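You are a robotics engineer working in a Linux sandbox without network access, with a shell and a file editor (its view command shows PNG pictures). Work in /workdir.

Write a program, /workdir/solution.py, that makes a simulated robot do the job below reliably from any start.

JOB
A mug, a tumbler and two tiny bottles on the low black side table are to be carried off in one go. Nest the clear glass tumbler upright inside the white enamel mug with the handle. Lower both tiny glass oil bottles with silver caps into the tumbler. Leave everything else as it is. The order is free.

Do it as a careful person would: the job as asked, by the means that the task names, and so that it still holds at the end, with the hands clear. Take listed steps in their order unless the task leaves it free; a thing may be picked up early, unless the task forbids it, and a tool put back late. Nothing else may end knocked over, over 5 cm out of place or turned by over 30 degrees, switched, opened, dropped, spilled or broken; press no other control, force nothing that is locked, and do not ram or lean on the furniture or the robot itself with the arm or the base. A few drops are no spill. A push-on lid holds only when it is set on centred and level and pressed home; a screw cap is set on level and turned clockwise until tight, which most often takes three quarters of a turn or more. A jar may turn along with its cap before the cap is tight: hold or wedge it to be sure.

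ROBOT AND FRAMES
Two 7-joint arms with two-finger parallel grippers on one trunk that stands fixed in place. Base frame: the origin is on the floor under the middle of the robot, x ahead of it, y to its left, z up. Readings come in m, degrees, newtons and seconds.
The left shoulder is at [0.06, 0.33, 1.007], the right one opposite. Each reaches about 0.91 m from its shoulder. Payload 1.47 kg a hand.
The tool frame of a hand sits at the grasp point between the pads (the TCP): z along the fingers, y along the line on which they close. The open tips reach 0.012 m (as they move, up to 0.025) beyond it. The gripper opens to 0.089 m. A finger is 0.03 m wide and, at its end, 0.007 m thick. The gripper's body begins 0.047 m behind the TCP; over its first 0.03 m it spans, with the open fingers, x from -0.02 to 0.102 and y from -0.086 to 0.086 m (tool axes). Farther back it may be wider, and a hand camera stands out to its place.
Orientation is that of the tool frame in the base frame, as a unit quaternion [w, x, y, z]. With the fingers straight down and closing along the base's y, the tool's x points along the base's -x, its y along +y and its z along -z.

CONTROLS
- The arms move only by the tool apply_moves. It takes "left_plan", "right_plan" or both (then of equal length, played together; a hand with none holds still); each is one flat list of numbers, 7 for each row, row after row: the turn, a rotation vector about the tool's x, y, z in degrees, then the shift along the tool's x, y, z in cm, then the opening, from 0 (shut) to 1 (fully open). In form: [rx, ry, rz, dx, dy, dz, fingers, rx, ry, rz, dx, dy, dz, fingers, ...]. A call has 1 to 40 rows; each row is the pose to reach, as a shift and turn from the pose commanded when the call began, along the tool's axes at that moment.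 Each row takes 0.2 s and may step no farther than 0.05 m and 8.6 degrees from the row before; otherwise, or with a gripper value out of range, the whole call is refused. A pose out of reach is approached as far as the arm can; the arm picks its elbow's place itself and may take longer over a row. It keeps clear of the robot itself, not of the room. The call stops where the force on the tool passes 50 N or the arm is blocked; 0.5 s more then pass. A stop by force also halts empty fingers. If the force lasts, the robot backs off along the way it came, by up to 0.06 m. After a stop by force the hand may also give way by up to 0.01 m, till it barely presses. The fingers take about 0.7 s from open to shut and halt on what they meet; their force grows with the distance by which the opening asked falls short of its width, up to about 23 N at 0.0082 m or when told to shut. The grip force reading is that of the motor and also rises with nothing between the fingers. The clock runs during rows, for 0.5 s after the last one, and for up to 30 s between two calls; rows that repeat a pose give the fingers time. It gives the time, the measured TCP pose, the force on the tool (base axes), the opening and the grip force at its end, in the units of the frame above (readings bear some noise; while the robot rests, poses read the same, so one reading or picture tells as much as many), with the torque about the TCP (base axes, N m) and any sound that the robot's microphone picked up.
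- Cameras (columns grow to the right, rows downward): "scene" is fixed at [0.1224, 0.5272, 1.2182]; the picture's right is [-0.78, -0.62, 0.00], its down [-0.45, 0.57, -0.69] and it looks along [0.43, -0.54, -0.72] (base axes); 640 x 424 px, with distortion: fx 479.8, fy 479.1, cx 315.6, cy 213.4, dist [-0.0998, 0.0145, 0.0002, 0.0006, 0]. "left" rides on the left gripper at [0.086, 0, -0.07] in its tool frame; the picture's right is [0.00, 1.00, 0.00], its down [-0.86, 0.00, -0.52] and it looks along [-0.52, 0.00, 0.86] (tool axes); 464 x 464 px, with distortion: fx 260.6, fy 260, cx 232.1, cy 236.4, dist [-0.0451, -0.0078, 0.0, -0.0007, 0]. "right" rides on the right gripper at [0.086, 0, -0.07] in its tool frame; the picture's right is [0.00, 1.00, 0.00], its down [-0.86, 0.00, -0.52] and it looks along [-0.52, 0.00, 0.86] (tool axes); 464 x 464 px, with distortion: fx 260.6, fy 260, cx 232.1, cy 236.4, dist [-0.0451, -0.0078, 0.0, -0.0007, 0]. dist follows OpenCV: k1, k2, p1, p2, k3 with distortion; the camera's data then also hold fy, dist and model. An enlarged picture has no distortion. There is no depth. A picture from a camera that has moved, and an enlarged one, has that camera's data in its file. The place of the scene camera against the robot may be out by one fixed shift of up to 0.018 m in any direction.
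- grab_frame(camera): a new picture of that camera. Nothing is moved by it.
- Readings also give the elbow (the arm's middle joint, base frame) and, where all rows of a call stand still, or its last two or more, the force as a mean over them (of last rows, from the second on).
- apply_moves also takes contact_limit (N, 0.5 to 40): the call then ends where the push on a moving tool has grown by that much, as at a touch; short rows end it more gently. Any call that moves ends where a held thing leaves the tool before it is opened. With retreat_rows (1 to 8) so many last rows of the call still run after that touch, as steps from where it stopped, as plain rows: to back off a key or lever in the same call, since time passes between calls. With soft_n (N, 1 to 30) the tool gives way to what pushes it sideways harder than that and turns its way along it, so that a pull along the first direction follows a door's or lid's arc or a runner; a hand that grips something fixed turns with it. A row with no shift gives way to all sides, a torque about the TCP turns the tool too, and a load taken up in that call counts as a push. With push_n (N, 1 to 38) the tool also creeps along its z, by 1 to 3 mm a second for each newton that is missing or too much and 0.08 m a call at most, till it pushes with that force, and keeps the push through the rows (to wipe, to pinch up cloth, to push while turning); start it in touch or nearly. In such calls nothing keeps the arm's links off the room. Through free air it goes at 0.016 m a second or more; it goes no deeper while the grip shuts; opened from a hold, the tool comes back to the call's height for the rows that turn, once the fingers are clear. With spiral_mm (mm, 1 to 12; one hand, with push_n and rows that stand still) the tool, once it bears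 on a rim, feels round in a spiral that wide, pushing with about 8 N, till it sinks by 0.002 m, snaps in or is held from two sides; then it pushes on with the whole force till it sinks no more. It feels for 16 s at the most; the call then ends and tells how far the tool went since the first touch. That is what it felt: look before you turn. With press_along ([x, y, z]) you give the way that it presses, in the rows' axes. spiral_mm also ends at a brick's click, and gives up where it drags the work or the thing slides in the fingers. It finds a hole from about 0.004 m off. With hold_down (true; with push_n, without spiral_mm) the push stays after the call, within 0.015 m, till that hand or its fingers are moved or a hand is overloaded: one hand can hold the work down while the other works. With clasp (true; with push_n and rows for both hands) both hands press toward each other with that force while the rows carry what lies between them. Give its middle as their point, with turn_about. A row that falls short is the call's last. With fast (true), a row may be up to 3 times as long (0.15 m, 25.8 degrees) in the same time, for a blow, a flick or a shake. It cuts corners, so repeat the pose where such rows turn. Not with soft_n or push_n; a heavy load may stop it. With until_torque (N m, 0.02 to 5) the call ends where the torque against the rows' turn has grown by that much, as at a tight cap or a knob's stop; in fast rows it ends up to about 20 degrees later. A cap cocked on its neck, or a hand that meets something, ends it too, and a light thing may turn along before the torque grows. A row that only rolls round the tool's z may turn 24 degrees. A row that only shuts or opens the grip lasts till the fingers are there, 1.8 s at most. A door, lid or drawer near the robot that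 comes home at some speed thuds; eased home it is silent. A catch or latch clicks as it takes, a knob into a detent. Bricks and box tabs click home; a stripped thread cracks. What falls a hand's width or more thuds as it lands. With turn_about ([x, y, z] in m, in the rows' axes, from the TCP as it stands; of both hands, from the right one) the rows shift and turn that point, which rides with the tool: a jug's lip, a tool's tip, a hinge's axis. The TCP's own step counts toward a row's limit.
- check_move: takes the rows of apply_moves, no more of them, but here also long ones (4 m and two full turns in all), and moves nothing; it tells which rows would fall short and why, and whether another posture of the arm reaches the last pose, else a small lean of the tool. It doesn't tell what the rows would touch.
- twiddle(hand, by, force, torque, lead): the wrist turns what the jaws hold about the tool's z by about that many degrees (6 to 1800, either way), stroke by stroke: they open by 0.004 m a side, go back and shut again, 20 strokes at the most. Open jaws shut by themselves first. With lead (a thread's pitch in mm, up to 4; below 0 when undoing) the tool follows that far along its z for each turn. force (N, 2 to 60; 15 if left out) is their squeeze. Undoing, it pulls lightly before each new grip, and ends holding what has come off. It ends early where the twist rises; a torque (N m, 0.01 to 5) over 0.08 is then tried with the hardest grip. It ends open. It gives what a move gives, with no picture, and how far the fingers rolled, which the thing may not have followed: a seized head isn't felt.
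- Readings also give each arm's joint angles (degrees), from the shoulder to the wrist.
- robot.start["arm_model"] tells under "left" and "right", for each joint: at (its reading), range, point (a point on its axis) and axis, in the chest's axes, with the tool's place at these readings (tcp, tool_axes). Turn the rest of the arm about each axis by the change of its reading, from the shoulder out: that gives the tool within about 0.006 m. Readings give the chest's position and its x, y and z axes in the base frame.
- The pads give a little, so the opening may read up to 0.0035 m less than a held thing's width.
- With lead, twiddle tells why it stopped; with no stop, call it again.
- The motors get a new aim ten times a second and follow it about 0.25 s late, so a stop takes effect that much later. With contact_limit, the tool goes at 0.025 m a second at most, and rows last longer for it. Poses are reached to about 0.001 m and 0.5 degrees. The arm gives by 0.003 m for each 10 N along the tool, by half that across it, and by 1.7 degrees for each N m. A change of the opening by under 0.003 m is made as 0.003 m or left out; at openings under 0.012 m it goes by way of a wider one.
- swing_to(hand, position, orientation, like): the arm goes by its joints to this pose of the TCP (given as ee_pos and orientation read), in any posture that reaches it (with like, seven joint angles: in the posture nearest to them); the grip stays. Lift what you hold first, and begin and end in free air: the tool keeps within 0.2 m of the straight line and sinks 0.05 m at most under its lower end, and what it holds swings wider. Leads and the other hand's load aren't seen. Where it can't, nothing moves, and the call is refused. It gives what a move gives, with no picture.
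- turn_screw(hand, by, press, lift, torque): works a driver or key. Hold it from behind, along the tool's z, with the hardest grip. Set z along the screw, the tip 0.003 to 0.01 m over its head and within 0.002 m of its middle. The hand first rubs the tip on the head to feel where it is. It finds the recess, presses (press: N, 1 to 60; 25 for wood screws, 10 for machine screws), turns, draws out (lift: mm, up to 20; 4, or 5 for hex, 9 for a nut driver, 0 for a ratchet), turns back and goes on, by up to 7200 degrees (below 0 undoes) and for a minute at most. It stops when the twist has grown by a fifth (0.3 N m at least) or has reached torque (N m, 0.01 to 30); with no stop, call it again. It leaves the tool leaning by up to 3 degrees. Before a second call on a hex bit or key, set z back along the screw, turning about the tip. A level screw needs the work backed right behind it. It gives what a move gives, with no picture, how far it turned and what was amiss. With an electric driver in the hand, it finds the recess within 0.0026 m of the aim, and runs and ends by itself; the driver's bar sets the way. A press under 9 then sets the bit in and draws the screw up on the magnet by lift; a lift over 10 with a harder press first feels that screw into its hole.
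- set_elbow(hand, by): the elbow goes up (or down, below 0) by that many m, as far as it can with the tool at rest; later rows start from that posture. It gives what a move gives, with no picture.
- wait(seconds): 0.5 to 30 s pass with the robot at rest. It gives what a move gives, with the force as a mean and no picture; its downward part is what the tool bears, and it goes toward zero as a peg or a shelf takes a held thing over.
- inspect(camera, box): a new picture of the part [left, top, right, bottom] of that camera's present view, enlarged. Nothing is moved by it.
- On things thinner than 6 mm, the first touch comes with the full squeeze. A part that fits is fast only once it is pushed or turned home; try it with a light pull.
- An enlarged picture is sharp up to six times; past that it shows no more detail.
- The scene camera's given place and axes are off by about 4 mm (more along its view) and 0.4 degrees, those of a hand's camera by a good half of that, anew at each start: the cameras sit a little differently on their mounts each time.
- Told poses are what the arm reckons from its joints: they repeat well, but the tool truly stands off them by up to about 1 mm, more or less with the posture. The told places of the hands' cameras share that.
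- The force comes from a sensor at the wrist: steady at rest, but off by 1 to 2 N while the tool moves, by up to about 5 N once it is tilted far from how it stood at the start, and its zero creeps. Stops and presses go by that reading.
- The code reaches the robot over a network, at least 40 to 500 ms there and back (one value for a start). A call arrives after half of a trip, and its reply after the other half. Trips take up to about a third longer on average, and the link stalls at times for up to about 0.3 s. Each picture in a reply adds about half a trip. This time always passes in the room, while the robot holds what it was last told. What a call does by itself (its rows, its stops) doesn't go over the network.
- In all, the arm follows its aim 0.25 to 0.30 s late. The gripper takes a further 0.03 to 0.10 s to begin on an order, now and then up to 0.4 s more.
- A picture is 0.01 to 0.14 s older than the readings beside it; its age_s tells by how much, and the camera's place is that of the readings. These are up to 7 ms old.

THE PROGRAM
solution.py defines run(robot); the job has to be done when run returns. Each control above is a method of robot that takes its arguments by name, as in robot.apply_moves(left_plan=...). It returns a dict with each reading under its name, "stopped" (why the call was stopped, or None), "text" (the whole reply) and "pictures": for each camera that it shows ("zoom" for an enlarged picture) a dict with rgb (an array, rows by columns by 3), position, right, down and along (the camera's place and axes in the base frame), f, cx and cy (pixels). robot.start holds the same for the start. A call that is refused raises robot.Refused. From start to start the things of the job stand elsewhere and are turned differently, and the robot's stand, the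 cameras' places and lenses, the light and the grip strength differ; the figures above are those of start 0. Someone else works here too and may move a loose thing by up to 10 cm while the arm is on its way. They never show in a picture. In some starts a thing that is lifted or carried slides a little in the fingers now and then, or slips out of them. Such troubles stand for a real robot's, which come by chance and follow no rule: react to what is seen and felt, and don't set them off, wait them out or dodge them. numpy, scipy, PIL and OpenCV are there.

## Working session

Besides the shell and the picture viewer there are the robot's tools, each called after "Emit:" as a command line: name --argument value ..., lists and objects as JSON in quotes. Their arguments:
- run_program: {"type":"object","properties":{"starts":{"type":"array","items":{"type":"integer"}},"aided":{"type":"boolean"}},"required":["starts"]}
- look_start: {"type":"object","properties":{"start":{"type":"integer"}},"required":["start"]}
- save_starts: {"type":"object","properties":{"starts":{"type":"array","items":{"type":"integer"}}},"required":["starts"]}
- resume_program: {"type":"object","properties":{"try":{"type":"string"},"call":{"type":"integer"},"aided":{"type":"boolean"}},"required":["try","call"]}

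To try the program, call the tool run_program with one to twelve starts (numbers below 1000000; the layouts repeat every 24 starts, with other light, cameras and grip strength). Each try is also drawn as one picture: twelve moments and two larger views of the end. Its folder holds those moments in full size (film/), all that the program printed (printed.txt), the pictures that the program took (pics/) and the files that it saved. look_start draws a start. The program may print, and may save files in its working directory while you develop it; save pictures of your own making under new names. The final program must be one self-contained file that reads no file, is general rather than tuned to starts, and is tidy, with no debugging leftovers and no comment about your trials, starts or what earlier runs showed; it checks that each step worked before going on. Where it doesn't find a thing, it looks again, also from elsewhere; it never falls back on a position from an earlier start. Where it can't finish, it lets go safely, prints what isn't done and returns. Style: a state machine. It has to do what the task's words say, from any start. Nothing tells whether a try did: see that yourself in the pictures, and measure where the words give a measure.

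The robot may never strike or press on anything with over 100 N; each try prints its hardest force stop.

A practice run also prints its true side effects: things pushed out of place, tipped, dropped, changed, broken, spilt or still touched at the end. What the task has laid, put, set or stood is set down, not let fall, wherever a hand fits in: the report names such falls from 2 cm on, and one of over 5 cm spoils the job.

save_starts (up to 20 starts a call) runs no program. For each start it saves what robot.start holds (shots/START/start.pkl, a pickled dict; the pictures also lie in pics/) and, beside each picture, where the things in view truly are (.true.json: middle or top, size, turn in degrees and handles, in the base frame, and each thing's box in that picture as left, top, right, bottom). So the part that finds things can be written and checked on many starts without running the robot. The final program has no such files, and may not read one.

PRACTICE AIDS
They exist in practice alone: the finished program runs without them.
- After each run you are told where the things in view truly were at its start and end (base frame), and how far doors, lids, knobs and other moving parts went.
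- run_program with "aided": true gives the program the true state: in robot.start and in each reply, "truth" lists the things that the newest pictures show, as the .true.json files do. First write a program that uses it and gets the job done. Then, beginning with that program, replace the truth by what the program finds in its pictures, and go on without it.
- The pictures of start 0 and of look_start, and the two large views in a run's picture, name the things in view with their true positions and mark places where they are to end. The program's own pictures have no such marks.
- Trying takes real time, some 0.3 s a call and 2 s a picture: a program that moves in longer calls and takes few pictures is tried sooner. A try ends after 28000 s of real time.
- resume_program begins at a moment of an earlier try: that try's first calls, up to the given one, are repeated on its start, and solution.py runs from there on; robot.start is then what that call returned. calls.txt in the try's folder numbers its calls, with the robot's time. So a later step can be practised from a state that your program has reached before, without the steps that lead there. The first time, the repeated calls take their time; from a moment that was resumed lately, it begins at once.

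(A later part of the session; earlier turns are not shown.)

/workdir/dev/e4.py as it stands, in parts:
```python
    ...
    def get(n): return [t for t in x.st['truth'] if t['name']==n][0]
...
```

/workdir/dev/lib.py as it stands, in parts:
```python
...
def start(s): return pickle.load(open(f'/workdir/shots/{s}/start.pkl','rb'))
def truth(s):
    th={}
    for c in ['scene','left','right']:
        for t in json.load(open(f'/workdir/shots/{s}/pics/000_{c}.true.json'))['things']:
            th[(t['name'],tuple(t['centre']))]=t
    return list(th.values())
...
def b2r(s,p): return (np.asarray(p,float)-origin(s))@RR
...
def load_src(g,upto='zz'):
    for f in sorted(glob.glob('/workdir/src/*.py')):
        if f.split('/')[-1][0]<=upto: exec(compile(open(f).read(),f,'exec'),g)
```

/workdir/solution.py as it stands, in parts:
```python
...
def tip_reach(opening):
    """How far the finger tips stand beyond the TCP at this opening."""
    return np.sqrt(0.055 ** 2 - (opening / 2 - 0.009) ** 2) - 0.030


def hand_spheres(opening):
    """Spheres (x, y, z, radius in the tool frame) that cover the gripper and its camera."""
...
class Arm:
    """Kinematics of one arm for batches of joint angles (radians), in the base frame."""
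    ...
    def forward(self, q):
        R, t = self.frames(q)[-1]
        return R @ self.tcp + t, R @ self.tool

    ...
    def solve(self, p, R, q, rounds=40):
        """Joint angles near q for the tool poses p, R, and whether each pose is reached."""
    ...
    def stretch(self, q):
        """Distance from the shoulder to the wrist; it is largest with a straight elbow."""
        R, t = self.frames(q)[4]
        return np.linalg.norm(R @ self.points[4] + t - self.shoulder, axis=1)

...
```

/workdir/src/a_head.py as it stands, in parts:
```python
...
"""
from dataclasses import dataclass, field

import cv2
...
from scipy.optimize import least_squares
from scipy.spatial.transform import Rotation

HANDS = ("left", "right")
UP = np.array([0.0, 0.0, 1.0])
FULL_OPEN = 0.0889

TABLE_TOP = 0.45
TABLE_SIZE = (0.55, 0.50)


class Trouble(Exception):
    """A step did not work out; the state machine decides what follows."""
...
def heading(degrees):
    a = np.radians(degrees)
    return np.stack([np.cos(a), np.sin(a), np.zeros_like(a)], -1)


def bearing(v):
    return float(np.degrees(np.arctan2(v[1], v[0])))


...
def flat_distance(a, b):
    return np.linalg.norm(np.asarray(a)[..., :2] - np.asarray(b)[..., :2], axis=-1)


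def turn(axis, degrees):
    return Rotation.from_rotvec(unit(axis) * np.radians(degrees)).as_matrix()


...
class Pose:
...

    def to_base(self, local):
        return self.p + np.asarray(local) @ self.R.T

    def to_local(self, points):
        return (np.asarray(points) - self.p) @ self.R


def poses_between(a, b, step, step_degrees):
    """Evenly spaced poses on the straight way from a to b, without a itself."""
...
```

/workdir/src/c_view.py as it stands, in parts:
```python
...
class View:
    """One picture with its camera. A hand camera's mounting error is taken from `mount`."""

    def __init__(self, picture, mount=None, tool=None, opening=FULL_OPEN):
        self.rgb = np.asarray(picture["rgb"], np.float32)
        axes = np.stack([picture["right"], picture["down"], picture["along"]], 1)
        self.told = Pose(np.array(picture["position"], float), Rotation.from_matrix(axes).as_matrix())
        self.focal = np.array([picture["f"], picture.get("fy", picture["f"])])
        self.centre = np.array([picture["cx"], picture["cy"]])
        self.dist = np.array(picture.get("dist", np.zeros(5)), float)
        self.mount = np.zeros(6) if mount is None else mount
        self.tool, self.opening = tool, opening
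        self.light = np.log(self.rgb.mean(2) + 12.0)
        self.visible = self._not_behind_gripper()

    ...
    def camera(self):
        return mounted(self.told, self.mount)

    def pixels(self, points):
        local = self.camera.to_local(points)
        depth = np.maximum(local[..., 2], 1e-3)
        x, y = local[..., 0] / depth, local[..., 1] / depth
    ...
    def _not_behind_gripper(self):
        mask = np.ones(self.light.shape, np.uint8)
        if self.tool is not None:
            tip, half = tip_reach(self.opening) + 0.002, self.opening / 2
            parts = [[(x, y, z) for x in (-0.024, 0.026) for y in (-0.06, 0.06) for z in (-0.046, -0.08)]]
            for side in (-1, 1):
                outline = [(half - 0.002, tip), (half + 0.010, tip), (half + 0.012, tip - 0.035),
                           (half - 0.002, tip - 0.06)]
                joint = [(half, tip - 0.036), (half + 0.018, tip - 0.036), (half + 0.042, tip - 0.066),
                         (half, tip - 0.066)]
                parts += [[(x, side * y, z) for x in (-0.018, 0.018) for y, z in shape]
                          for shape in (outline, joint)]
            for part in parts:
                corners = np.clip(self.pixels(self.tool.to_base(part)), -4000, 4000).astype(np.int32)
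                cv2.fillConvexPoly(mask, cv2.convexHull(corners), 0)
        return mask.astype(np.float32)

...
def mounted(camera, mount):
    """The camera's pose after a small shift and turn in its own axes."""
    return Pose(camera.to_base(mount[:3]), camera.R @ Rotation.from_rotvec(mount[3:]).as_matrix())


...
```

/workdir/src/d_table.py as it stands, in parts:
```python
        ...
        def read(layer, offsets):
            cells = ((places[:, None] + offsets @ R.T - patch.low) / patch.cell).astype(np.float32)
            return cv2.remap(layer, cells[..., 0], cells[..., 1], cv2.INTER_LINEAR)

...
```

View /workdir/dev/sheet.jpg

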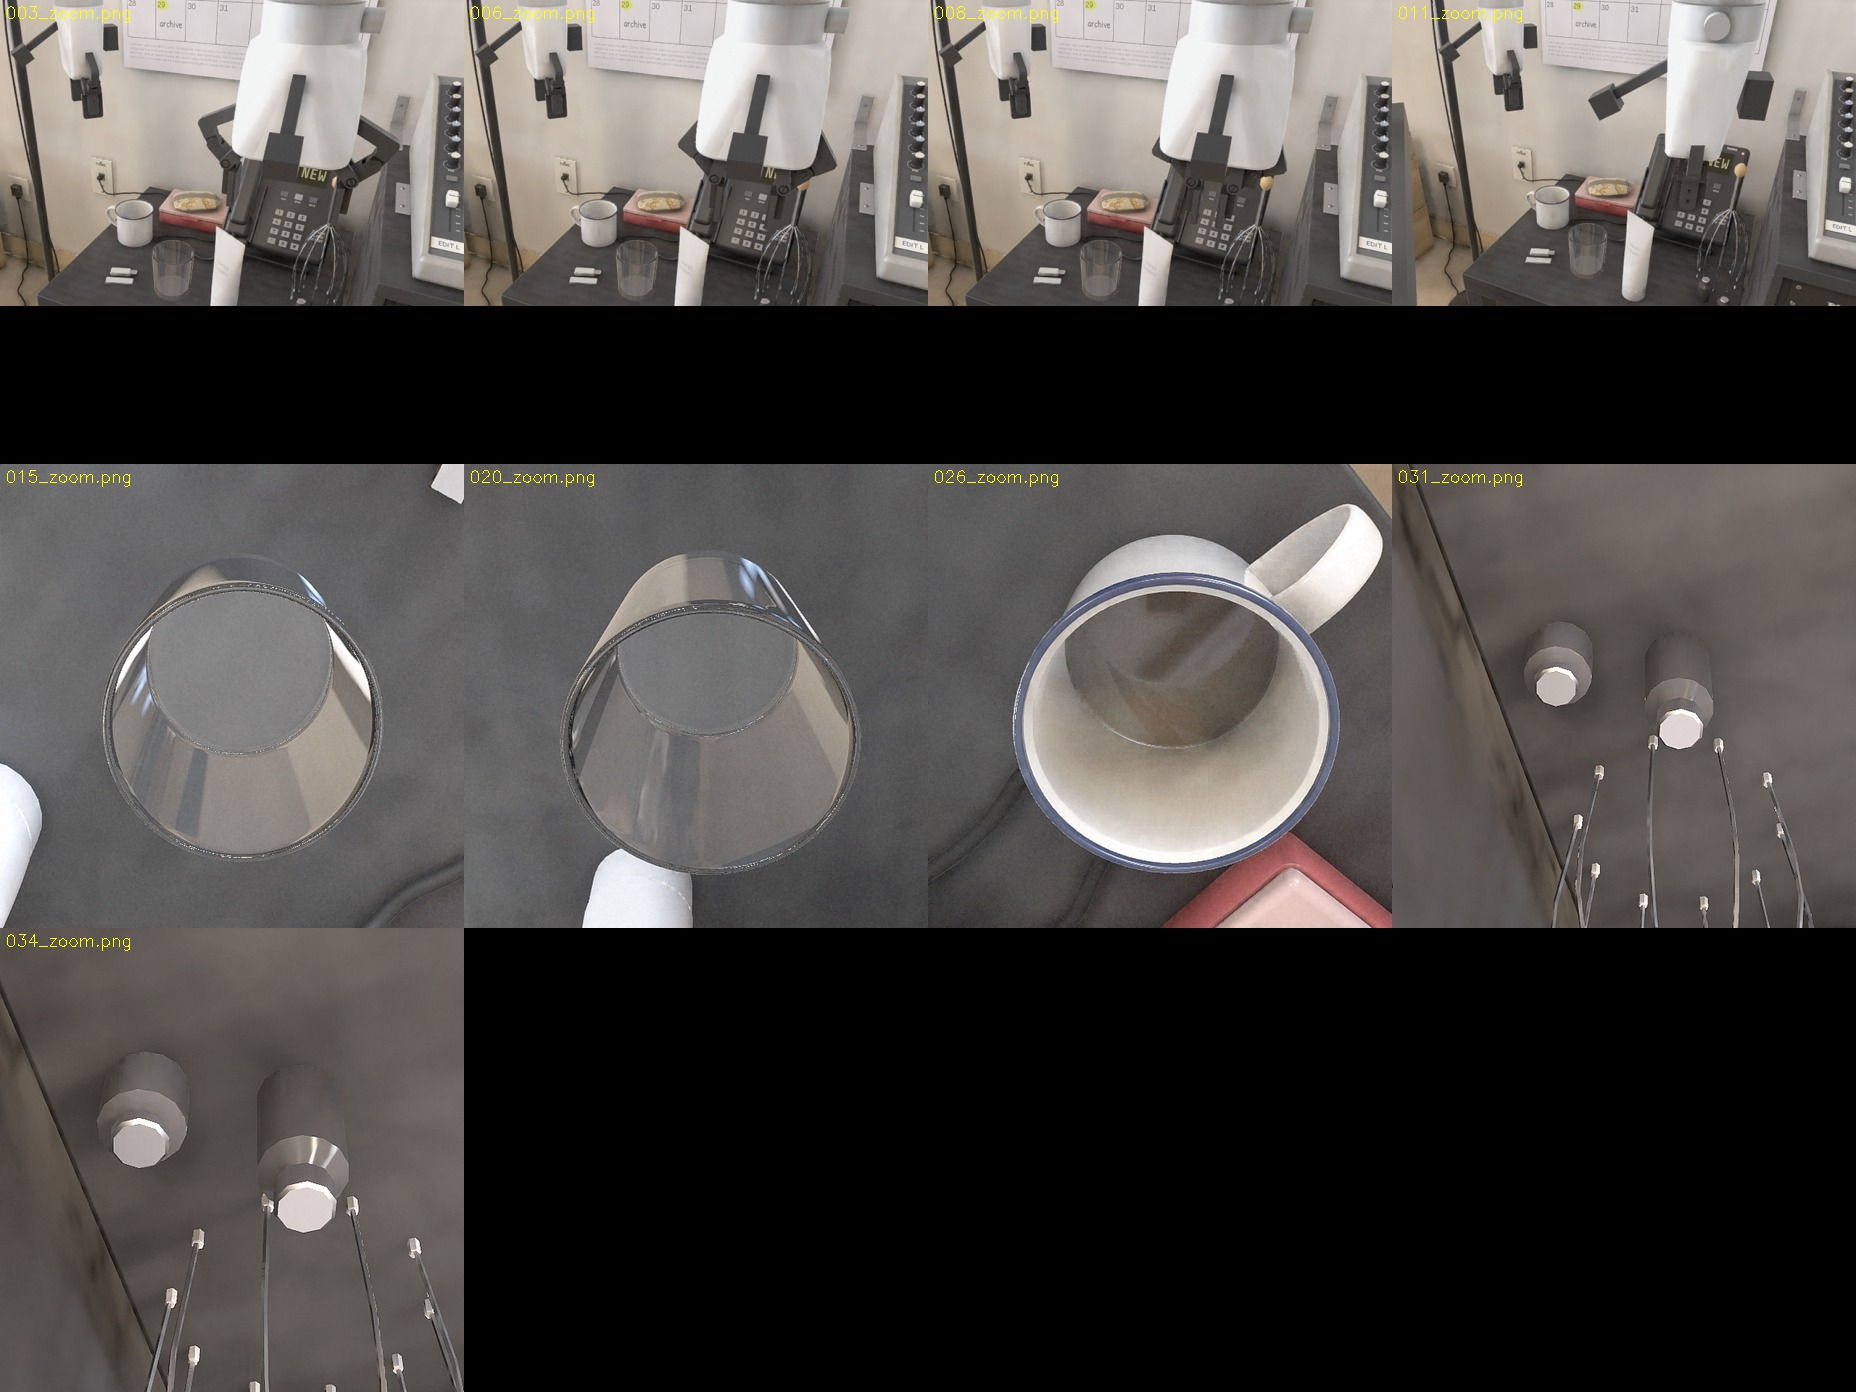

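```bash
cd /workdir/dev; python3 - <<'E'
from lib import *
seen=set()
for s in range(28):
    for t in truth(s):
        if 'mixer' in t['name'] or t['name'] in('tumbler',): continue
        k=(t['name'],tuple(t.get('size',[])))
        if k in seen: continue
        seen.add(k)
        print(s,(b2r(s,t['centre'])+[0.085,0.258,0]).round(3),{a:b for a,b in t.items() if a not in('box','centre')})
for s in range(24):
    t=[t for t in truth(s) if t['name']=='tumbler'][0]
    print(s,(b2r(s,t['centre'])+[0.085,0.258,0]).round(3),end=' ')
E
cat ../runs/007_start13/printed.txt | tail -20 | cut -c1-260
```

```text
0 [0.069 0.258 0.49 ] {'name': 'enamel mug', 'size': [0.118, 0.086, 0.08], 'yaw': 135.0, 'tilt': 0, 'foot_top_z': [0.45, 0.53], 'handles': [[0.416, 0.334, 0.501]]}
0 [0.519 0.127 0.461] {'name': 'small oil bottle', 'size': [0.024, 0.024, 0.022], 'yaw': -135.0, 'tilt': 0, 'foot_top_z': [0.45, 0.472]}
0 [0.479 0.143 0.47 ] {'name': 'small oil bottle', 'size': [0.024, 0.024, 0.04], 'yaw': -135.0, 'tilt': 0, 'foot_top_z': [0.45, 0.49]}
0 [0.496 0.213 0.585] {'name': 'wire head massager', 'size': [0.094, 0.09, 0.27], 'yaw': -135.0, 'tilt': 0, 'foot_top_z': [0.45, 0.72]}
2 [-0.186  0.258  0.904] {'name': 'floor lamp', 'size': [0.326, 0.318, 1.808], 'yaw': -45.0, 'tilt': 0, 'foot_top_z': [0.0, 1.808]}
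3 [0.35  0.098 0.553] {'name': 'hand cream tube', 'size': [0.07, 0.048, 0.155], 'yaw': -75.0, 'tilt': 180, 'foot_top_z': [0.476, 0.631]}
3 [0.318 0.345 0.586] {'name': 'phone handset', 'size': [0.052, 0.207, 0.044], 'yaw': -47.0, 'tilt': 48, 'foot_top_z': [0.495, 0.678]}
3 [0.181 0.398 0.503] {'name': 'bag of cashews', 'corners': [[0.735, 0.194, 0.506], [0.765, 0.256, 0.504], [0.667, 0.289, 0.502], [0.649, 0.225, 0.499]], 'top_z': 0.517}
3 [0.184 0.403 0.485] {'name': 'drive case lid', 'handles': [[0.67, 0.199, 0.482]], 'moves': 'turns', 'axis': [-0.74, 0.67, 0.0], 'pivot': [0.747, 0.285, 0.479], 'now': -0.0, 'shut_open': [0.0, 110.0]}
3 [0.35  0.098 0.462] {'name': 'hand cream cap', 'size': [0.046, 0.046, 0.025], 'yaw': -75.0, 'tilt': 180, 'foot_top_z': [0.45, 0.475]}
3 [0.184 0.403 0.464] {'name': 'drive case', 'size': [0.165, 0.11, 0.029], 'yaw': -42.0, 'tilt': 0, 'foot_top_z': [0.45, 0.479]}
3 [0.478 0.143 0.495] {'name': 'oil bottle cap', 'size': [0.016, 0.015, 0.01], 'yaw': -135.0, 'tilt': 0, 'foot_top_z': [0.49, 0.5]}
3 [0.391 0.369 0.584] {'name': 'desk phone messages key', 'handles': [[0.832, 0.071, 0.586]], 'moves': 'slides', 'axis': [0.54, 0.51, -0.67], 'now': -0.0, 'shut_open': [0.0, 0.002]}
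3 [0.227 0.278 0.462] {'name': 'handset cord', 'corners': [[0.698, 0.042, 0.513], [0.755, 0.119, 0.457], [0.583, 0.192, 0.454], [0.58, 0.164, 0.454]], 'top_z': 0.523}
3 [0.064 0.471 0.446] {'name': 'phone line', 'corners': [[0.832, 0.19, 0.457], [0.531, 0.564, 0.438], [0.531, 0.564, 0.438], [0.832, 0.19, 0.457]], 'top_z': 0.457}
13 [0.519 0.127 0.475] {'name': 'oil bottle cap', 'size': [0.016, 0.015, 0.006], 'yaw': -135.0, 'tilt': 0, 'foot_top_z': [0.473, 0.478]}
23 [0.125 0.13  0.454] {'name': 'memory stick', 'size': [0.055, 0.018, 0.009], 'yaw': -25.0, 'tilt': 0, 'foot_top_z': [0.45, 0.459]}
23 [0.129 0.103 0.452] {'name': 'cable marker', 'size': [0.016, 0.055, 0.004], 'yaw': -115.0, 'tilt': 0, 'foot_top_z': [0.45, 0.454]}
0 [0.25  0.189 0.496] 1 [0.245 0.048 0.496] 2 [0.234 0.152 0.496] 3 [0.142 0.034 0.496] 4 [0.203 0.039 0.496] 5 [0.237 0.182 0.496] 6 [0.202 0.037 0.496] 7 [0.216 0.172 0.496] 8 [0.229 0.153 0.496] 9 [0.454 0.057 0.496] 10 [0.172 0.036 0.496] 11 [0.2   0.04  0.496] 12 [0.222 0.16  0.496] 13 [0.235 0.128 0.496] 14 [0.242 0.141 0.496] 15 [0.161 0.041 0.496] 16 [0.244 0.115 0.496] 17 [0.245 0.143 0.496] 18 [0.205 0.034 0.496] 19 [0.237 0.043 0.496] 20 [0.239 0.053 0.496] 21 [0.227 0.046 0.496] 22 [0.235 0.127 0.496] 23 [0.233 0.104 0.496] down [0.4695 0.2806 0.6   ] F [-0.5, 0.5, -2.4] T [-0.01, 0.06, -0.01] tum [0.471, 0.276, 0.555] 5 67.0 mug [0.4698 0.2724] 3 143.0
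down [0.4686 0.2809 0.5949] F [-0.6, 0.3, -2.3] T [0.01, 0.05, 0.0] tum [0.47, 0.276, 0.551] 5 66.0 mug [0.4688 0.2724] 2 143.0
down [0.4686 0.2806 0.592 ] F [-0.6, 0.7, -2.3] T [-0.05, 0.12, 0.0] tum [0.47, 0.276, 0.548] 6 67.0 mug [0.4688 0.2724] 3 143.0
down [0.4681 0.2811 0.5883] F [-1.0, 0.3, -2.1] T [0.0, 0.08, -0.02] tum [0.469, 0.276, 0.544] 6 67.0 mug [0.4688 0.2724] 3 143.0
down [0.4688 0.281  0.5845] F [-1.9, 0.7, 0.0] T [0.05, 0.23, -0.01] tum [0.47, 0.276, 0.54] 5 66.0 mug [0.4698 0.2734] 3 143.0
down [0.469  0.2803 0.5798] F [-2.5, 0.6, 0.2] T [0.03, 0.19, -0.01] tum [0.47, 0.276, 0.535] 4 67.0 mug [0.4699 0.2746] 2 144.0
down [0.4688 0.2807 0.5754] F [-1.2, 0.1, -2.0] T [-0.03, 0.11, -0.02] tum [0.47, 0.278, 0.531] 3 67.0 mug [0.4709 0.2766] 1 144.0
down [0.4691 0.2814 0.5723] F [-0.6, 0.4, -2.3] T [-0.02, 0.12, 0.0] tum [0.47, 0.278, 0.528] 3 67.0 mug [0.4699 0.2776] 1 144.0
down [0.4685 0.2804 0.5679] F [-0.5, 0.3, -2.5] T [0.02, 0.11, 0.0] tum [0.469, 0.278, 0.523] 2 67.0 mug [0.4699 0.2776] 0 144.0
down [0.4694 0.281  0.5643] F [-0.5, 0.1, -1.2] T [-0.01, 0.07, -0.01] tum [0.47, 0.279, 0.52] 2 67.0 mug [0.4699 0.2776] 1 144.0
down [0.469  0.28   0.5625] F [-1.9, -0.1, 4.9] T [-0.01, 0.09, -0.04] tum [0.47, 0.278, 0.518] 2 67.0 mug [0.4709 0.2776] 0 144.0
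down [0.4697 0.2801 0.5608] F [-4.2, -0.9, 16.0] T [-0.11, 0.06, -0.08] tum [0.47, 0.279, 0.517] 1 67.0 mug [0.4709 0.2776] 0 144.0
twist [0.4722 0.2808 0.5602] F [-1.2, 0.4, 14.0] T [-0.1, 0.09, -0.15] tum [0.473, 0.279, 0.517] 1 75.0 mug [0.4741 0.2785] 0 152.0
twist [0.4712 0.2803 0.5603] F [0.8, 0.2, 9.9] T [0.07, -0.21, -0.07] tum [0.472, 0.279, 0.517] 1 83.0 mug [0.473  0.2785] 0 160.0
twist [0.4688 0.281  0.5599] F [0.5, 1.0, 9.3] T [0.01, -0.09, 0.11] tum [0.469, 0.28, 0.517] 1 76.0 mug [0.4703 0.2787] 0 153.0
twist [0.4685 0.2799 0.5599] F [0.3, 0.5, 7.3] T [-0.02, -0.04, 0.09] tum [0.469, 0.279, 0.517] 1 67.0 mug [0.4699 0.2776] 0 144.0
twist [0.4692 0.2813 0.5599] F [0.0, 1.6, 5.4] T [0.05, -0.15, 0.05] tum [0.469, 0.28, 0.517] 1 60.0 mug [0.4697 0.2791] 0 137.0
twist [0.4699 0.2808 0.5599] F [0.1, 2.3, 4.2] T [-0.02, -0.16, 0.05] tum [0.47, 0.279, 0.517] 1 52.0 mug [0.4701 0.2786] 0 129.0
up [0.4674 0.2776 0.5676] F [-0.1, -0.1, -4.0] T [0.0, -0.02, 0.0] tum [0.467, 0.276, 0.525] 1 67.0 mug [0.4679 0.2756] 1 144.0
up [0.4694 0.2808 0.5807] F [0.1, 0.4, -3.8] T [-0.07, 0.01, -0.01] tum [0.47, 0.28, 0.538] 0 68.0 mug [0.4701 0.2788] 0 145.0
```

```bash
cd /workdir/dev; python3 - <<'E'
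from lib import *
load_src(globals(),'c')
for s in range(0,28,2):
    d=start(s)
    for h in HANDS:
        q=d[h+'_orientation'];T=Pose(np.array(d[h+'_ee_pos']),Rot.from_quat(q[1:]+q[:1]).as_matrix())
        c=d['pictures'][h]
        print(s,h,T.to_local(c['position']).round(4),(np.array(c['along'])@T.R).round(3),round(c['f'],1),round(c['cx'],1),round(c['cy'],1),c['rgb'].shape,d[h+'_ee_pos'],d[h+'_joint angles'])
    c=d['pictures']['scene'];print('   scene',np.round(c['position'],3),np.round(c['along'],2),c['f'])
E
cat ../runs/005_start13/calls.txt | cut -c1-200 | head -30
```

```text
0 left [ 0.0858 -0.0007 -0.0695] [-0.518 -0.001  0.856] 260.6 232.1 236.4 (464, 464, 3) [0.356, 0.1633, 0.7956] [35.6, -4.7, -6.4, 155.3, -1.1, 29.3, -149.8]
0 right [ 0.0862 -0.0003 -0.0705] [-0.519 -0.002  0.855] 260.6 232.1 236.4 (464, 464, 3) [0.5652, -0.1239, 0.8174] [-10.4, 30.4, 36.2, 108.7, -23.4, 48.5, -142.1]
   scene [0.122 0.527 1.218] [ 0.43 -0.54 -0.72] 479.8
2 left [ 0.0861  0.0002 -0.0698] [-0.516  0.     0.856] 260.6 232.1 236.4 (464, 464, 3) [0.3537, 0.1673, 0.8343] [58.8, -14.1, -31.1, 154.3, -11.7, 38.5, -142.3]
2 right [ 0.0853  0.0005 -0.0703] [-0.517  0.     0.856] 260.6 232.1 236.4 (464, 464, 3) [0.5088, -0.1307, 0.8554] [-31.8, 23.1, 59.3, 120.2, -25.8, 50.5, -137.6]
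   scene [ 0.321 -0.549  1.112] [ 0.19  0.8  -0.57] 484.2
4 left [ 0.085  -0.0006 -0.0695] [-0.518  0.001  0.856] 260.6 232.1 236.4 (464, 464, 3) [0.3553, 0.1651, 0.7733] [28.7, -0.3, 0.5, 156.0, -0.1, 24.3, -150.7]
4 right [ 0.0855 -0.0004 -0.0704] [-0.517 -0.001  0.856] 260.6 232.1 236.4 (464, 464, 3) [0.5736, -0.2533, 0.7606] [-41.5, 44.1, 54.2, 113.9, -48.9, 48.4, -139.4]
   scene [ 0.092 -0.551  1.047] [ 0.55  0.69 -0.48] 524.4
6 left [ 0.086   0.0005 -0.0698] [-0.517  0.003  0.856] 260.6 232.1 236.4 (464, 464, 3) [0.3942, 0.5056, 0.7562] [-6.9, 9.5, -19.5, 148.2, 8.1, 23.0, 146.4]
6 right [ 0.0855  0.0006 -0.0706] [-0.518  0.002  0.855] 260.6 232.1 236.4 (464, 464, 3) [0.5111, 0.006, 0.824] [23.0, 28.1, 15.3, 104.8, -9.6, 48.3, -137.0]
   scene [ 0.262 -0.408  1.184] [ 0.09  0.77 -0.63] 524.4
8 left [ 0.0859  0.0004 -0.0698] [-0.517 -0.001  0.856] 260.6 232.1 236.4 (464, 464, 3) [0.4308, 0.4262, 0.7961] [-1.9, 2.5, -12.5, 146.8, 0.9, 30.7, 164.6]
8 right [ 0.0854  0.0002 -0.0706] [-0.516  0.     0.856] 260.6 232.1 236.4 (464, 464, 3) [0.5473, -0.114, 0.7867] [-8.5, 31.7, 34.8, 112.5, -25.7, 43.6, -138.6]
   scene [ 0.325 -0.449  1.093] [ 0.22  0.81 -0.54] 486.8
10 left [ 0.0859 -0.0009 -0.0697] [-0.517 -0.001  0.856] 260.6 232.1 236.4 (464, 464, 3) [0.3252, 0.3863, 0.8611] [-45.9, -37.7, 36.6, 163.2, 27.6, 52.0, 146.7]
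10 right [ 0.0861 -0.0003 -0.0705] [-0.517 -0.002  0.856] 260.6 232.1 236.4 (464, 464, 3) [0.4619, -0.0302, 0.7997] [19.0, 21.1, 18.1, 120.8, -10.1, 39.5, -136.1]
   scene [0.1   0.763 1.095] [ 0.33 -0.72 -0.61] 456.7
12 left [ 0.0851 -0.0003 -0.0695] [-0.516  0.003  0.856] 260.6 232.1 236.4 (464, 464, 3) [0.3316, 0.2073, 0.8515] [45.1, -24.8, -22.3, 160.2, -13.4, 43.8, -145.7]
12 right [ 0.0857 -0.0005 -0.0707] [-0.516  0.002  0.857] 260.6 232.1 236.4 (464, 464, 3) [0.5036, -0.1371, 0.8178] [-10.7, 18.5, 35.0, 124.2, -15.8, 41.6, -145.2]
   scene [ 0.136 -0.849  1.225] [ 0.29  0.82 -0.49] 524.4
14 left [ 0.0853 -0.0004 -0.0699] [-0.517  0.001  0.856] 260.6 232.1 236.4 (464, 464, 3) [0.5843, 0.2638, 0.8387] [60.3, 36.3, -60.5, 111.0, 38.5, 55.8, 161.4]
14 right [ 0.0862 -0.0002 -0.0702] [-0.518 -0.     0.856] 260.6 232.1 236.4 (464, 464, 3) [0.5719, -0.2326, 0.8207] [-45.4, 40.7, 63.7, 112.8, -44.9, 55.9, -139.3]
   scene [ 0.392 -0.634  1.07 ] [ 0.19  0.83 -0.53] 481.1
16 left [ 0.0857 -0.0005 -0.07  ] [-0.518 -0.001  0.856] 260.6 232.1 236.4 (464, 464, 3) [0.3481, 0.179, 0.8588] [44.9, -19.2, -17.8, 154.9, -8.3, 43.7, -146.1]
16 right [ 0.0861 -0.0001 -0.0704] [-0.518 -0.002  0.856] 260.6 232.1 236.4 (464, 464, 3) [0.502, -0.1866, 0.7645] [-24.3, 26.2, 41.4, 128.5, -30.4, 35.2, -140.3]
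   scene [0.236 0.633 1.185] [ 0.19 -0.68 -0.71] 457.8
18 left [ 0.0859  0.0005 -0.0697] [-0.517  0.001  0.856] 260.6 232.1 236.4 (464, 464, 3) [0.3602, 0.2905, 0.8137] [51.6, -21.5, -48.7, 160.7, -27.2, 37.1, -152.7]
18 right [ 0.0853  0.0001 -0.0706] [-0.518  0.     0.855] 260.6 232.1 236.4 (464, 464, 3) [0.4603, -0.0495, 0.8354] [9.2, 15.6, 26.6, 122.7, -10.0, 43.8, -137.8]
   scene [ 0.128 -0.542  1.057] [ 0.41  0.77 -0.48] 524.4
20 left [ 0.0856  0.0006 -0.07  ] [-0.517  0.     0.856] 260.6 232.1 236.4 (464, 464, 3) [0.4132, 0.338, 0.7798] [89.6, 33.7, -85.2, 148.8, 54.8, 42.6, 139.3]
20 right [ 0.0854  0.     -0.0704] [-0.516  0.     0.857] 260.6 232.1 236.4 (464, 464, 3) [0.579, 0.0077, 0.8502] [16.6, 37.3, 21.5, 86.7, -15.0, 58.8, -138.1]
   scene [-0.05   0.688  1.082] [ 0.54 -0.64 -0.55] 454.7
22 left [ 0.0862  0.0001 -0.0698] [-0.518 -0.     0.856] 260.6 232.1 236.4 (464, 464, 3) [0.3533, 0.1675, 0.8024] [51.4, -7.2, -23.2, 155.8, -5.5, 31.0, -147.2]
22 right [ 0.0857  0.0003 -0.0703] [-0.518 -0.     0.855] 260.6 232.1 236.4 (464, 464, 3) [0.4946, -0.1818, 0.8279] [-44.9, 23.7, 65.4, 128.4, -30.9, 45.5, -138.8]
   scene [0.261 0.589 1.238] [ 0.16 -0.62 -0.77] 452.2
24 left [ 0.0857 -0.0002 -0.0697] [-0.518 -0.002  0.856] 260.6 232.1 236.4 (464, 464, 3) [0.3331, 0.2066, 0.7616] [49.6, -4.4, -26.6, 163.7, -5.6, 20.3, -151.6]
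24 right [ 0.0863 -0.0001 -0.0704] [-0.518 -0.002  0.856] 260.6 232.1 236.4 (464, 464, 3) [0.5615, -0.205, 0.7544] [-27.4, 37.8, 43.4, 115.6, -38.9, 41.9, -139.7]
   scene [ 0.177 -0.507  1.095] [ 0.37  0.76 -0.53] 524.4
26 left [ 0.0861 -0.0006 -0.0699] [-0.517 -0.001  0.856] 260.6 232.1 236.4 (464, 464, 3) [0.3499, 0.176, 0.8583] [44.6, -18.3, -17.2, 154.4, -7.8, 43.4, -146.1]
26 right [ 0.0859  0.0001 -0.0705] [-0.517 -0.001  0.856] 260.6 232.1 236.4 (464, 464, 3) [0.364, -0.144, 0.8536] [56.7, -12.4, -25.7, 149.5, -8.0, 41.9, -142.6]
   scene [ 0.915 -0.071  1.294] [-0.55  0.15 -0.82] 428.9
1 3.6 s swing_to
2 9.9 s swing_to
3 11.5 s apply_moves
4 12.5 s apply_moves
5 12.8 s grab_frame
6 15.8 s apply_moves
7 17.5 s apply_moves
8 19.1 s apply_moves
9 20.4 s wait
10 20.7 s grab_frame
11 22.7 s apply_moves
12 25.5 s apply_moves
13 26.5 s apply_moves
14 26.7 s grab_frame
15 29.9 s apply_moves
```

```bash
cd /workdir/src; mv c_view.py e_view.py; mv d_table.py f_table.py
cat > c_room.py <<'E'
# ---------------------------------------------------------------- the things and the room

@dataclass(eq=False)
class Thing:
    """A loose thing. `cover` lists upright cylinders (radius, height) that enclose it, `mark` is
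    the level circle (radius, height) by which it is seen, and `foot` is where it was last seen."""
    name: str
    cover: tuple
    mark: tuple
    foot: np.ndarray = None

    @property
    def height(self):
        return self.cover[-1][1]

    @property
    def top(self):
        """The middle of the mark."""
        return self.foot + self.mark[1] * UP

    def spheres(self, tool):
        """Spheres in the tool's frame that stand for the thing while it is held."""
        radius = self.cover[0][0]
        size = min(radius, 0.0125)
        round_it = heading(np.arange(0, 360, 45.0)) * (radius - size) if radius > size else np.zeros((1, 3))
        levels = np.linspace(size, self.height - size, 3)
        centres = (self.foot + round_it[:, None] + levels[:, None] * UP).reshape(-1, 3)
        return np.column_stack([tool.to_local(centres), np.full(len(centres), size)])


# Boxes (low corner, high corner) that the arms keep out of, in the table's frame.
FURNITURE = np.array([
    [0.0, 0.0, 0.0, *TABLE_SIZE, TABLE_TOP - 0.012],   # the table, less the room that fingers need
    [0.562, -0.062, 0.0, 1.2, 0.5, 0.737],             # the rack to its right
    [0.588, -0.040, 0.0, 1.2, 0.5, 0.785],             # the mixer on the rack, in three steps
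    [0.588, 0.058, 0.0, 1.2, 0.5, 0.835],
    [0.588, 0.178, 0.0, 1.2, 0.5, 0.925],
    [0.27, 0.275, 0.0, 0.51, 0.5, 0.56],               # the telephone, in two steps
    [0.27, 0.335, 0.0, 0.51, 0.5, 0.69],
    [0.09, 0.335, 0.0, 0.28, 0.5, 0.52],               # the case beside it
    [-0.22, 0.22, 0.0, -0.15, 0.295, 2.0],             # the floor lamp
    [-2.0, 0.495, 0.0, 2.0, 1.0, 3.0],                 # the wall
])
# The same for the robot's own platform and the feet of its arms, in the base frame.
TRUNK = np.array([[-0.16, -0.48, 0.0, 0.16, 0.48, 0.74],
                  [-0.005, 0.265, 0.0, 0.125, 0.395, 0.88],
                  [-0.005, -0.395, 0.0, 0.125, -0.265, 0.88]])


def outside(*excess):
    """The signed distance to a shape from how far a point exceeds it along each of its axes."""
    return np.sqrt(sum(np.maximum(e, 0) ** 2 for e in excess)) + np.minimum(np.maximum.reduce(excess), 0)


class Room:
    """Distances to the furniture, which goes with the table, and to the loose things."""

    def __init__(self, table, things):
        self.table, self.things = table, things

    def distance(self, points, ignore=()):
        nearest = np.full(points.shape[:-1], np.inf, np.float32)
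        for boxes, seen in ((FURNITURE, self.table.to_local(points)), (TRUNK, points)):
            x, y, z = np.moveaxis(seen, -1, 0).astype(np.float32, order="C")
            for box in boxes.tolist():
                excess = [np.maximum(box[k] - c, c - box[k + 3]) for k, c in enumerate((x, y, z))]
                nearest = np.minimum(nearest, outside(*excess))
        for thing in self.things:
            if thing.foot is not None and thing not in ignore:
                across = flat_distance(points, thing.foot)
                for radius, height in thing.cover:
                    nearest = np.minimum(nearest, outside(across - radius, z - thing.foot[2] - height))
        return nearest

    def from_edge(self, points):
        """How far points lie inside the outline of the table."""
        local = self.table.to_local(points)[..., :2]
        return np.minimum(local, TABLE_SIZE - local).min(-1)

    def on_table(self, x, y):
        return self.table.to_base([x, y, TABLE_TOP])


E
cat > h_hand.py <<'E'
# ---------------------------------------------------------------- moving one hand

class Hand:
    """One arm with its gripper and camera: the latest readings and the plain moves."""

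    def __init__(self, name, robot, readings):
        self.name, self.robot, self.readings = name, robot, readings
        chest = Pose(np.array(readings["chest position"]), np.array(readings["chest axes"]).T)
        self.arm = Arm(readings["arm_model"][name], chest)
        self.asked = self.opening
        self.mount = np.zeros(6)
        self.first_view = View(readings["pictures"][name], self)
        told, tool = self.first_view.told, self.pose
        self.camera = Pose(tool.to_local(told.p), tool.R.T @ told.R)
        self.load = None

    @property
    def pose(self):
        quaternion = np.roll(self.readings[self.name + "_orientation"], -1)
        return Pose(np.array(self.readings[self.name + "_ee_pos"]), Rotation.from_quat(quaternion).as_matrix())

    @property
    def joints(self):
        return np.radians(self.readings[self.name + "_joint angles"])

    @property
    def opening(self):
        return self.readings[self.name + "_opening"]

    @property
    def force(self):
        return np.array(self.readings[self.name + "_contact_force"])

    def call(self, control, **arguments):
        try:
            reply = control(**arguments)
        except self.robot.Refused as refusal:
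            raise Trouble(f"the robot refused a move: {refusal}") from None
        self.readings.update(reply)
        return reply

    def follow(self, poses, **limits):
        """Play the poses as rows. Returns why the robot stopped short, or None."""
        fingers = float(np.clip(self.asked / FULL_OPEN, 0, 1))
        for first in range(0, len(poses), 40):
            here, rows = self.pose, []
            for pose in poses[first:first + 40]:
                spin = Rotation.from_matrix(here.R.T @ pose.R).as_rotvec(degrees=True)
                rows += [*spin.tolist(), *(100 * here.to_local(pose.p)).tolist(), fingers]
            stopped = self.call(self.robot.apply_moves, **{self.name + "_plan": rows}, **limits)["stopped"]
            if stopped:
                return stopped
        return None

    def move(self, goal, step=0.02):
        """Go straight to a pose through free air."""
        stopped = self.follow(poses_between(self.pose, goal, step, 7))
        if stopped:
            raise Trouble(f"the {self.name} hand was stopped: {stopped}")

    def settle(self, goal):
        """Go to a pose and take out what is left of the error."""
        for _ in range(3):
            self.move(goal)
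            if np.linalg.norm(self.pose.p - goal.p) < 0.0005:
                break

    def feel(self, goal, step, newtons):
        """Go straight toward a pose until something is touched; tells whether it was."""
        return self.follow(poses_between(self.pose, goal, step, 2), contact_limit=newtons) is not None

    def swing(self, joints):
        goal = self.arm.pose(joints)
        stopped = self.call(self.robot.swing_to, hand=self.name, position=goal.p.tolist(),
                            orientation=np.roll(Rotation.from_matrix(goal.R).as_quat(), 1).tolist(),
                            like=np.degrees(joints).tolist())["stopped"]
        if stopped:
            raise Trouble(f"the {self.name} arm was stopped: {stopped}")

    def set_fingers(self, opening):
        if abs(opening - self.asked) > 0.001:
            self.asked = opening
            self.follow([self.pose] * 2)

    def wide_view(self):
        return View(self.call(self.robot.grab_frame, camera=self.name)["pictures"][self.name], self)

    def close_view(self, point, half):
        """An enlarged picture of what lies within `half` of a point."""
        tool, lens = self.pose, self.first_view
        local = Pose(tool.to_base(self.camera.p), tool.R @ self.camera.R).to_local(point)
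        size = np.array(lens.light.shape[::-1])
        reach = np.clip(half * lens.focal[0] * np.linalg.norm(local) / local[2] ** 2, size[0] / 12, size.min() / 2)
        middle = np.clip(lens.project(local), reach, size - reach)
        box = np.concatenate([middle - reach, middle + reach]).round().astype(int).tolist()
        return View(self.call(self.robot.inspect, camera=self.name, box=box)["pictures"]["zoom"], self)


E
cat > i_plan.py <<'E'
# ---------------------------------------------------------------- planning

class Planner:
    """Finds postures and ways for a hand that keep clear of the room and of the other arm."""

    def __init__(self, room, hands):
        self.room, self.hands = room, hands
        self.random = np.random.default_rng(0)

    def gaps(self, hand, joints, shape, ignore=()):
        """For each posture, the least distance of the arm and the spheres `shape` on its tool to anything."""
        centres, radii = hand.arm.spheres(joints, shape)
        distance = self.room.distance(centres, ignore)
        for other in self.hands:
            if other is not hand:
                theirs, sizes = other.arm.spheres(other.joints[None], hand_spheres(FULL_OPEN))
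                for centre, size in zip(theirs[0], sizes):
                    if size > 0.011:
                        distance = np.minimum(distance, np.linalg.norm(centres - centre, axis=-1) - size - 0.02)
        return (distance - radii).min(1)

    @staticmethod
    def postures(hand, p, R):
        """Elbow-up postures for the poses p, R, and whether each is within reach."""
        arm = hand.arm
        seeds = np.tile(np.radians([0.0, 35, 0, 100, 0, 35, 0]), (len(p), 1))
        out = p - 0.25 * R[:, :, 2] - arm.shoulder
        seeds[:, 0] = np.arctan2(out[:, 1], out[:, 0]) * arm.axes[0][2]
        spin = Rotation.from_matrix(arm.forward(seeds)[1].transpose(0, 2, 1) @ R).as_quat(canonical=True)
        seeds[:, 6] = 2 * np.arctan2(spin[:, 2], spin[:, 3]) * np.sign(arm.axes[6] @ arm.tool[:, 2])
        joints, reached = arm.solve(p, R, seeds)
        return joints, reached & (arm.stretch(joints) < MOST_STRETCH)

    def approaches(self, hand, poses, back, shape, ignore=()):
        """Rate the straight ways to the poses from `back` behind them. Returns each way's merit
        (-inf where there is none) and the posture at its beginning."""
        p, R = np.array([pose.p for pose in poses]), np.array([pose.R for pose in poses])
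        joints, possible = self.postures(hand, p, R)
        strain = (np.maximum(hand.arm.stretch(joints) - 0.62, 0) / 4
                  + np.maximum(np.abs(joints[:, 6]) - np.radians(110), 0) / 100)
        gap = self.gaps(hand, joints, shape, ignore)
        live = np.flatnonzero(possible & (gap > LEAST_GAP))
        for behind in np.linspace(0, back, 2 + int(back / 0.03))[1:]:
            if len(live):
                joints[live], reached = hand.arm.solve(p[live] - behind * R[live, :, 2], R[live], joints[live], 12)
                last = self.gaps(hand, joints[live], shape, ignore)
                gap[live] = np.minimum(gap[live], last)
                live = live[reached & (last > (LEAST_GAP if behind < back else SWING_GAP))]
        merit = np.full(len(poses), -np.inf)
        merit[live] = np.minimum(gap[live], 0.02) - strain[live]
        return merit, joints

    def swing_way(self, hand, goal, shape):
        """Postures that lead to `goal` along straight lines in joint space, or None."""
        start = hand.joints
        needed = min(SWING_GAP, self.gaps(hand, np.array([start, goal]), shape).min() - 0.002)

        def least_gap(a, b):
            share = np.linspace(0, 1, 16)[:, None, None]
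            joints = (a + (b - a) * share).reshape(-1, 7)
            return self.gaps(hand, joints, shape).reshape(len(share), -1).min(0)

        if least_gap(start[None], goal[None])[0] > needed:
            return [goal]
        for spread in (0.15, 0.25, 0.4, 0.4, 0.6, 0.6):
            vias = start + (goal - start) * self.random.random((150, 1))
            vias += spread * self.random.normal(size=vias.shape) * [1, 1, 0.3, 1, 0.3, 0.7, 1]
            vias = np.clip(vias, hand.arm.low + 0.2, hand.arm.high - 0.2)
            vias = vias[(hand.arm.stretch(vias) < MOST_STRETCH) & (self.gaps(hand, vias, shape) > 2 * SWING_GAP)]
            if len(vias):
                vias = vias[np.minimum(least_gap(start[None], vias), least_gap(vias, goal[None])) > needed]
            if len(vias):
                length = np.linalg.norm(vias - start, axis=1) + np.linalg.norm(vias - goal, axis=1)
                return [vias[length.argmin()], goal]
        return None

    def can_follow(self, hand, joints, poses, shape, ignore):
        """Whether the arm, from this posture, gets through the poses without touching anything."""
        way = []
        for pose in poses:
            solved, reached = hand.arm.solve(pose.p[None], pose.R[None], joints[None], 12)
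            if not reached[0]:
                return False
            joints = solved[0]
            way.append(joints)
        way = np.array(way)
        return hand.arm.stretch(way).max() < MOST_STRETCH and self.gaps(hand, way, shape, ignore).min() > 0

    def level_way(self, hand, start, joints, goals, shape, ignore):
        """A way over the table that only shifts level and turns about the vertical, so that what
        is held stays upright. It ends at the first goal that can be reached; None if there is none."""
        cell, notch = 0.0125, 15.0
        table = self.room.table
        origin = table.to_local(start.p)
        xs, ys = (np.arange(origin[k] % cell, end, cell) for k, end in enumerate((TABLE_SIZE[0], 0.4)))
        spins = np.arange(-8, 9) * notch
        places = table.to_base(np.stack(np.broadcast_arrays(xs[:, None], ys, origin[2]), -1))
        gap = []
        for spin in spins:
            centres = places[:, :, None] + shape[:, :3] @ (turn(UP, spin) @ start.R).T
            gap.append((self.room.distance(centres, ignore) - shape[:, 3]).min(-1))
        gap = np.minimum(gap, self.room.from_edge(places) - 0.02)
        toll = 1 + (0.015 / np.clip(gap, 0.0003, 0.03)) ** 2

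        def node(pose):
            x, y, _ = table.to_local(pose.p)
            spin = bearing((pose.R @ start.R.T)[:, 0])
            return np.ravel_multi_index([np.abs(axis - value).argmin() for axis, value in
                                         ((spins, spin), (xs, x), (ys, y))], toll.shape)

        before = dijkstra(grid_graph(toll), directed=False, indices=node(start), return_predecessors=True)[1]
        for goal in goals:
            nodes = [node(goal)]
            while before[nodes[-1]] >= 0:
                nodes.append(before[nodes[-1]])
            s, i, j = np.unravel_index(nodes[::-1], toll.shape)
            track = np.column_stack([places[i, j], spins[s]])
            track = ndimage.uniform_filter1d(track, 3, axis=0, mode="nearest")
            way = [start]
            for pose in [Pose(row[:3], turn(UP, row[3]) @ start.R) for row in track[1:-1]] + [goal]:
                way += poses_between(way[-1], pose, 0.02, 7.6)
            if self.can_follow(hand, joints, way[1:], shape, ignore):
                return way[1:]
        return None


def grid_graph(toll):
    """The graph that joins each cell of a 3-D grid to its neighbours, weighted by length and toll."""
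    index = np.arange(toll.size).reshape(toll.shape)
    tails, heads, weights = [], [], []
    for step in itertools.product((-1, 0, 1), repeat=3):
        if step > (0, 0, 0):
            a = tuple(slice(max(-d, 0), n - max(d, 0)) for d, n in zip(step, toll.shape))
            b = tuple(slice(max(d, 0), n - max(-d, 0)) for d, n in zip(step, toll.shape))
            tails.append(index[a].ravel())
            heads.append(index[b].ravel())
            weights.append((np.linalg.norm(step) * (toll[a] + toll[b])).ravel())
    return coo_matrix((np.concatenate(weights), (np.concatenate(tails), np.concatenate(heads))),
                      (toll.size, toll.size)).tocsr()


E
python3 - <<'E'
p='/workdir/src/a_head.py';s=open(p).read()
s=s.replace("from dataclasses import dataclass, field\n","import itertools\nfrom dataclasses import dataclass\n")
s=s.replace("from scipy.spatial.transform","from scipy.sparse import coo_matrix\nfrom scipy.sparse.csgraph import dijkstra\nfrom scipy.spatial.transform")
s=s.replace('''HANDS = ("left", "right")
UP = np.array([0.0, 0.0, 1.0])
FULL_OPEN = 0.0889
''','''UP = np.array([0.0, 0.0, 1.0])
FULL_OPEN = 0.0889
MOST_STRETCH = 0.645    # from shoulder to wrist, a little short of the straight arm
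LEAST_GAP = 0.002       # to other things, on slow straight moves
SWING_GAP = 0.02        # to other things, while an arm swings by its joints
''')
s=s.replace('''    def to_base(self, local):''','''    def backed(self, by):
        """Drawn back along the fingers."""
        return Pose(self.p - by * self.R[:, 2], self.R)

    def to_base(self, local):''')
open(p,'w').write(s)
p='/workdir/src/e_view.py';s=open(p).read()
s=s.replace('''    """One picture with its camera. A hand camera's mounting error is taken from `mount`."""

    def __init__(self, picture, mount=None, tool=None, opening=FULL_OPEN):''','''    """One picture with its camera. A hand camera's place is corrected by the hand's `mount`."""

    def __init__(self, picture, hand=None):''')
s=s.replace('''        self.mount = np.zeros(6) if mount is None else mount
        self.tool, self.opening = tool, opening
''','''        self.hand = hand
        self.tool = hand and hand.pose
''')
s=s.replace('''        return mounted(self.told, self.mount)

    def pixels(self, points):
        local = self.camera.to_local(points)
''','''        return mounted(self.told, self.hand.mount) if self.hand else self.told

    def pixels(self, points):
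        return self.project(self.camera.to_local(points))

    def project(self, local):
''')
s=s.replace('''        if self.tool is not None:
            tip, half = tip_reach(self.opening) + 0.002, self.opening / 2''','''        if self.hand:
            tip, half = tip_reach(self.hand.opening) + 0.002, self.hand.opening / 2''')
open(p,'w').write(s)
E
grep -n "Refused" -r /workdir/dev/*.py /workdir/solution.py | head
```

```text
(no output)
```

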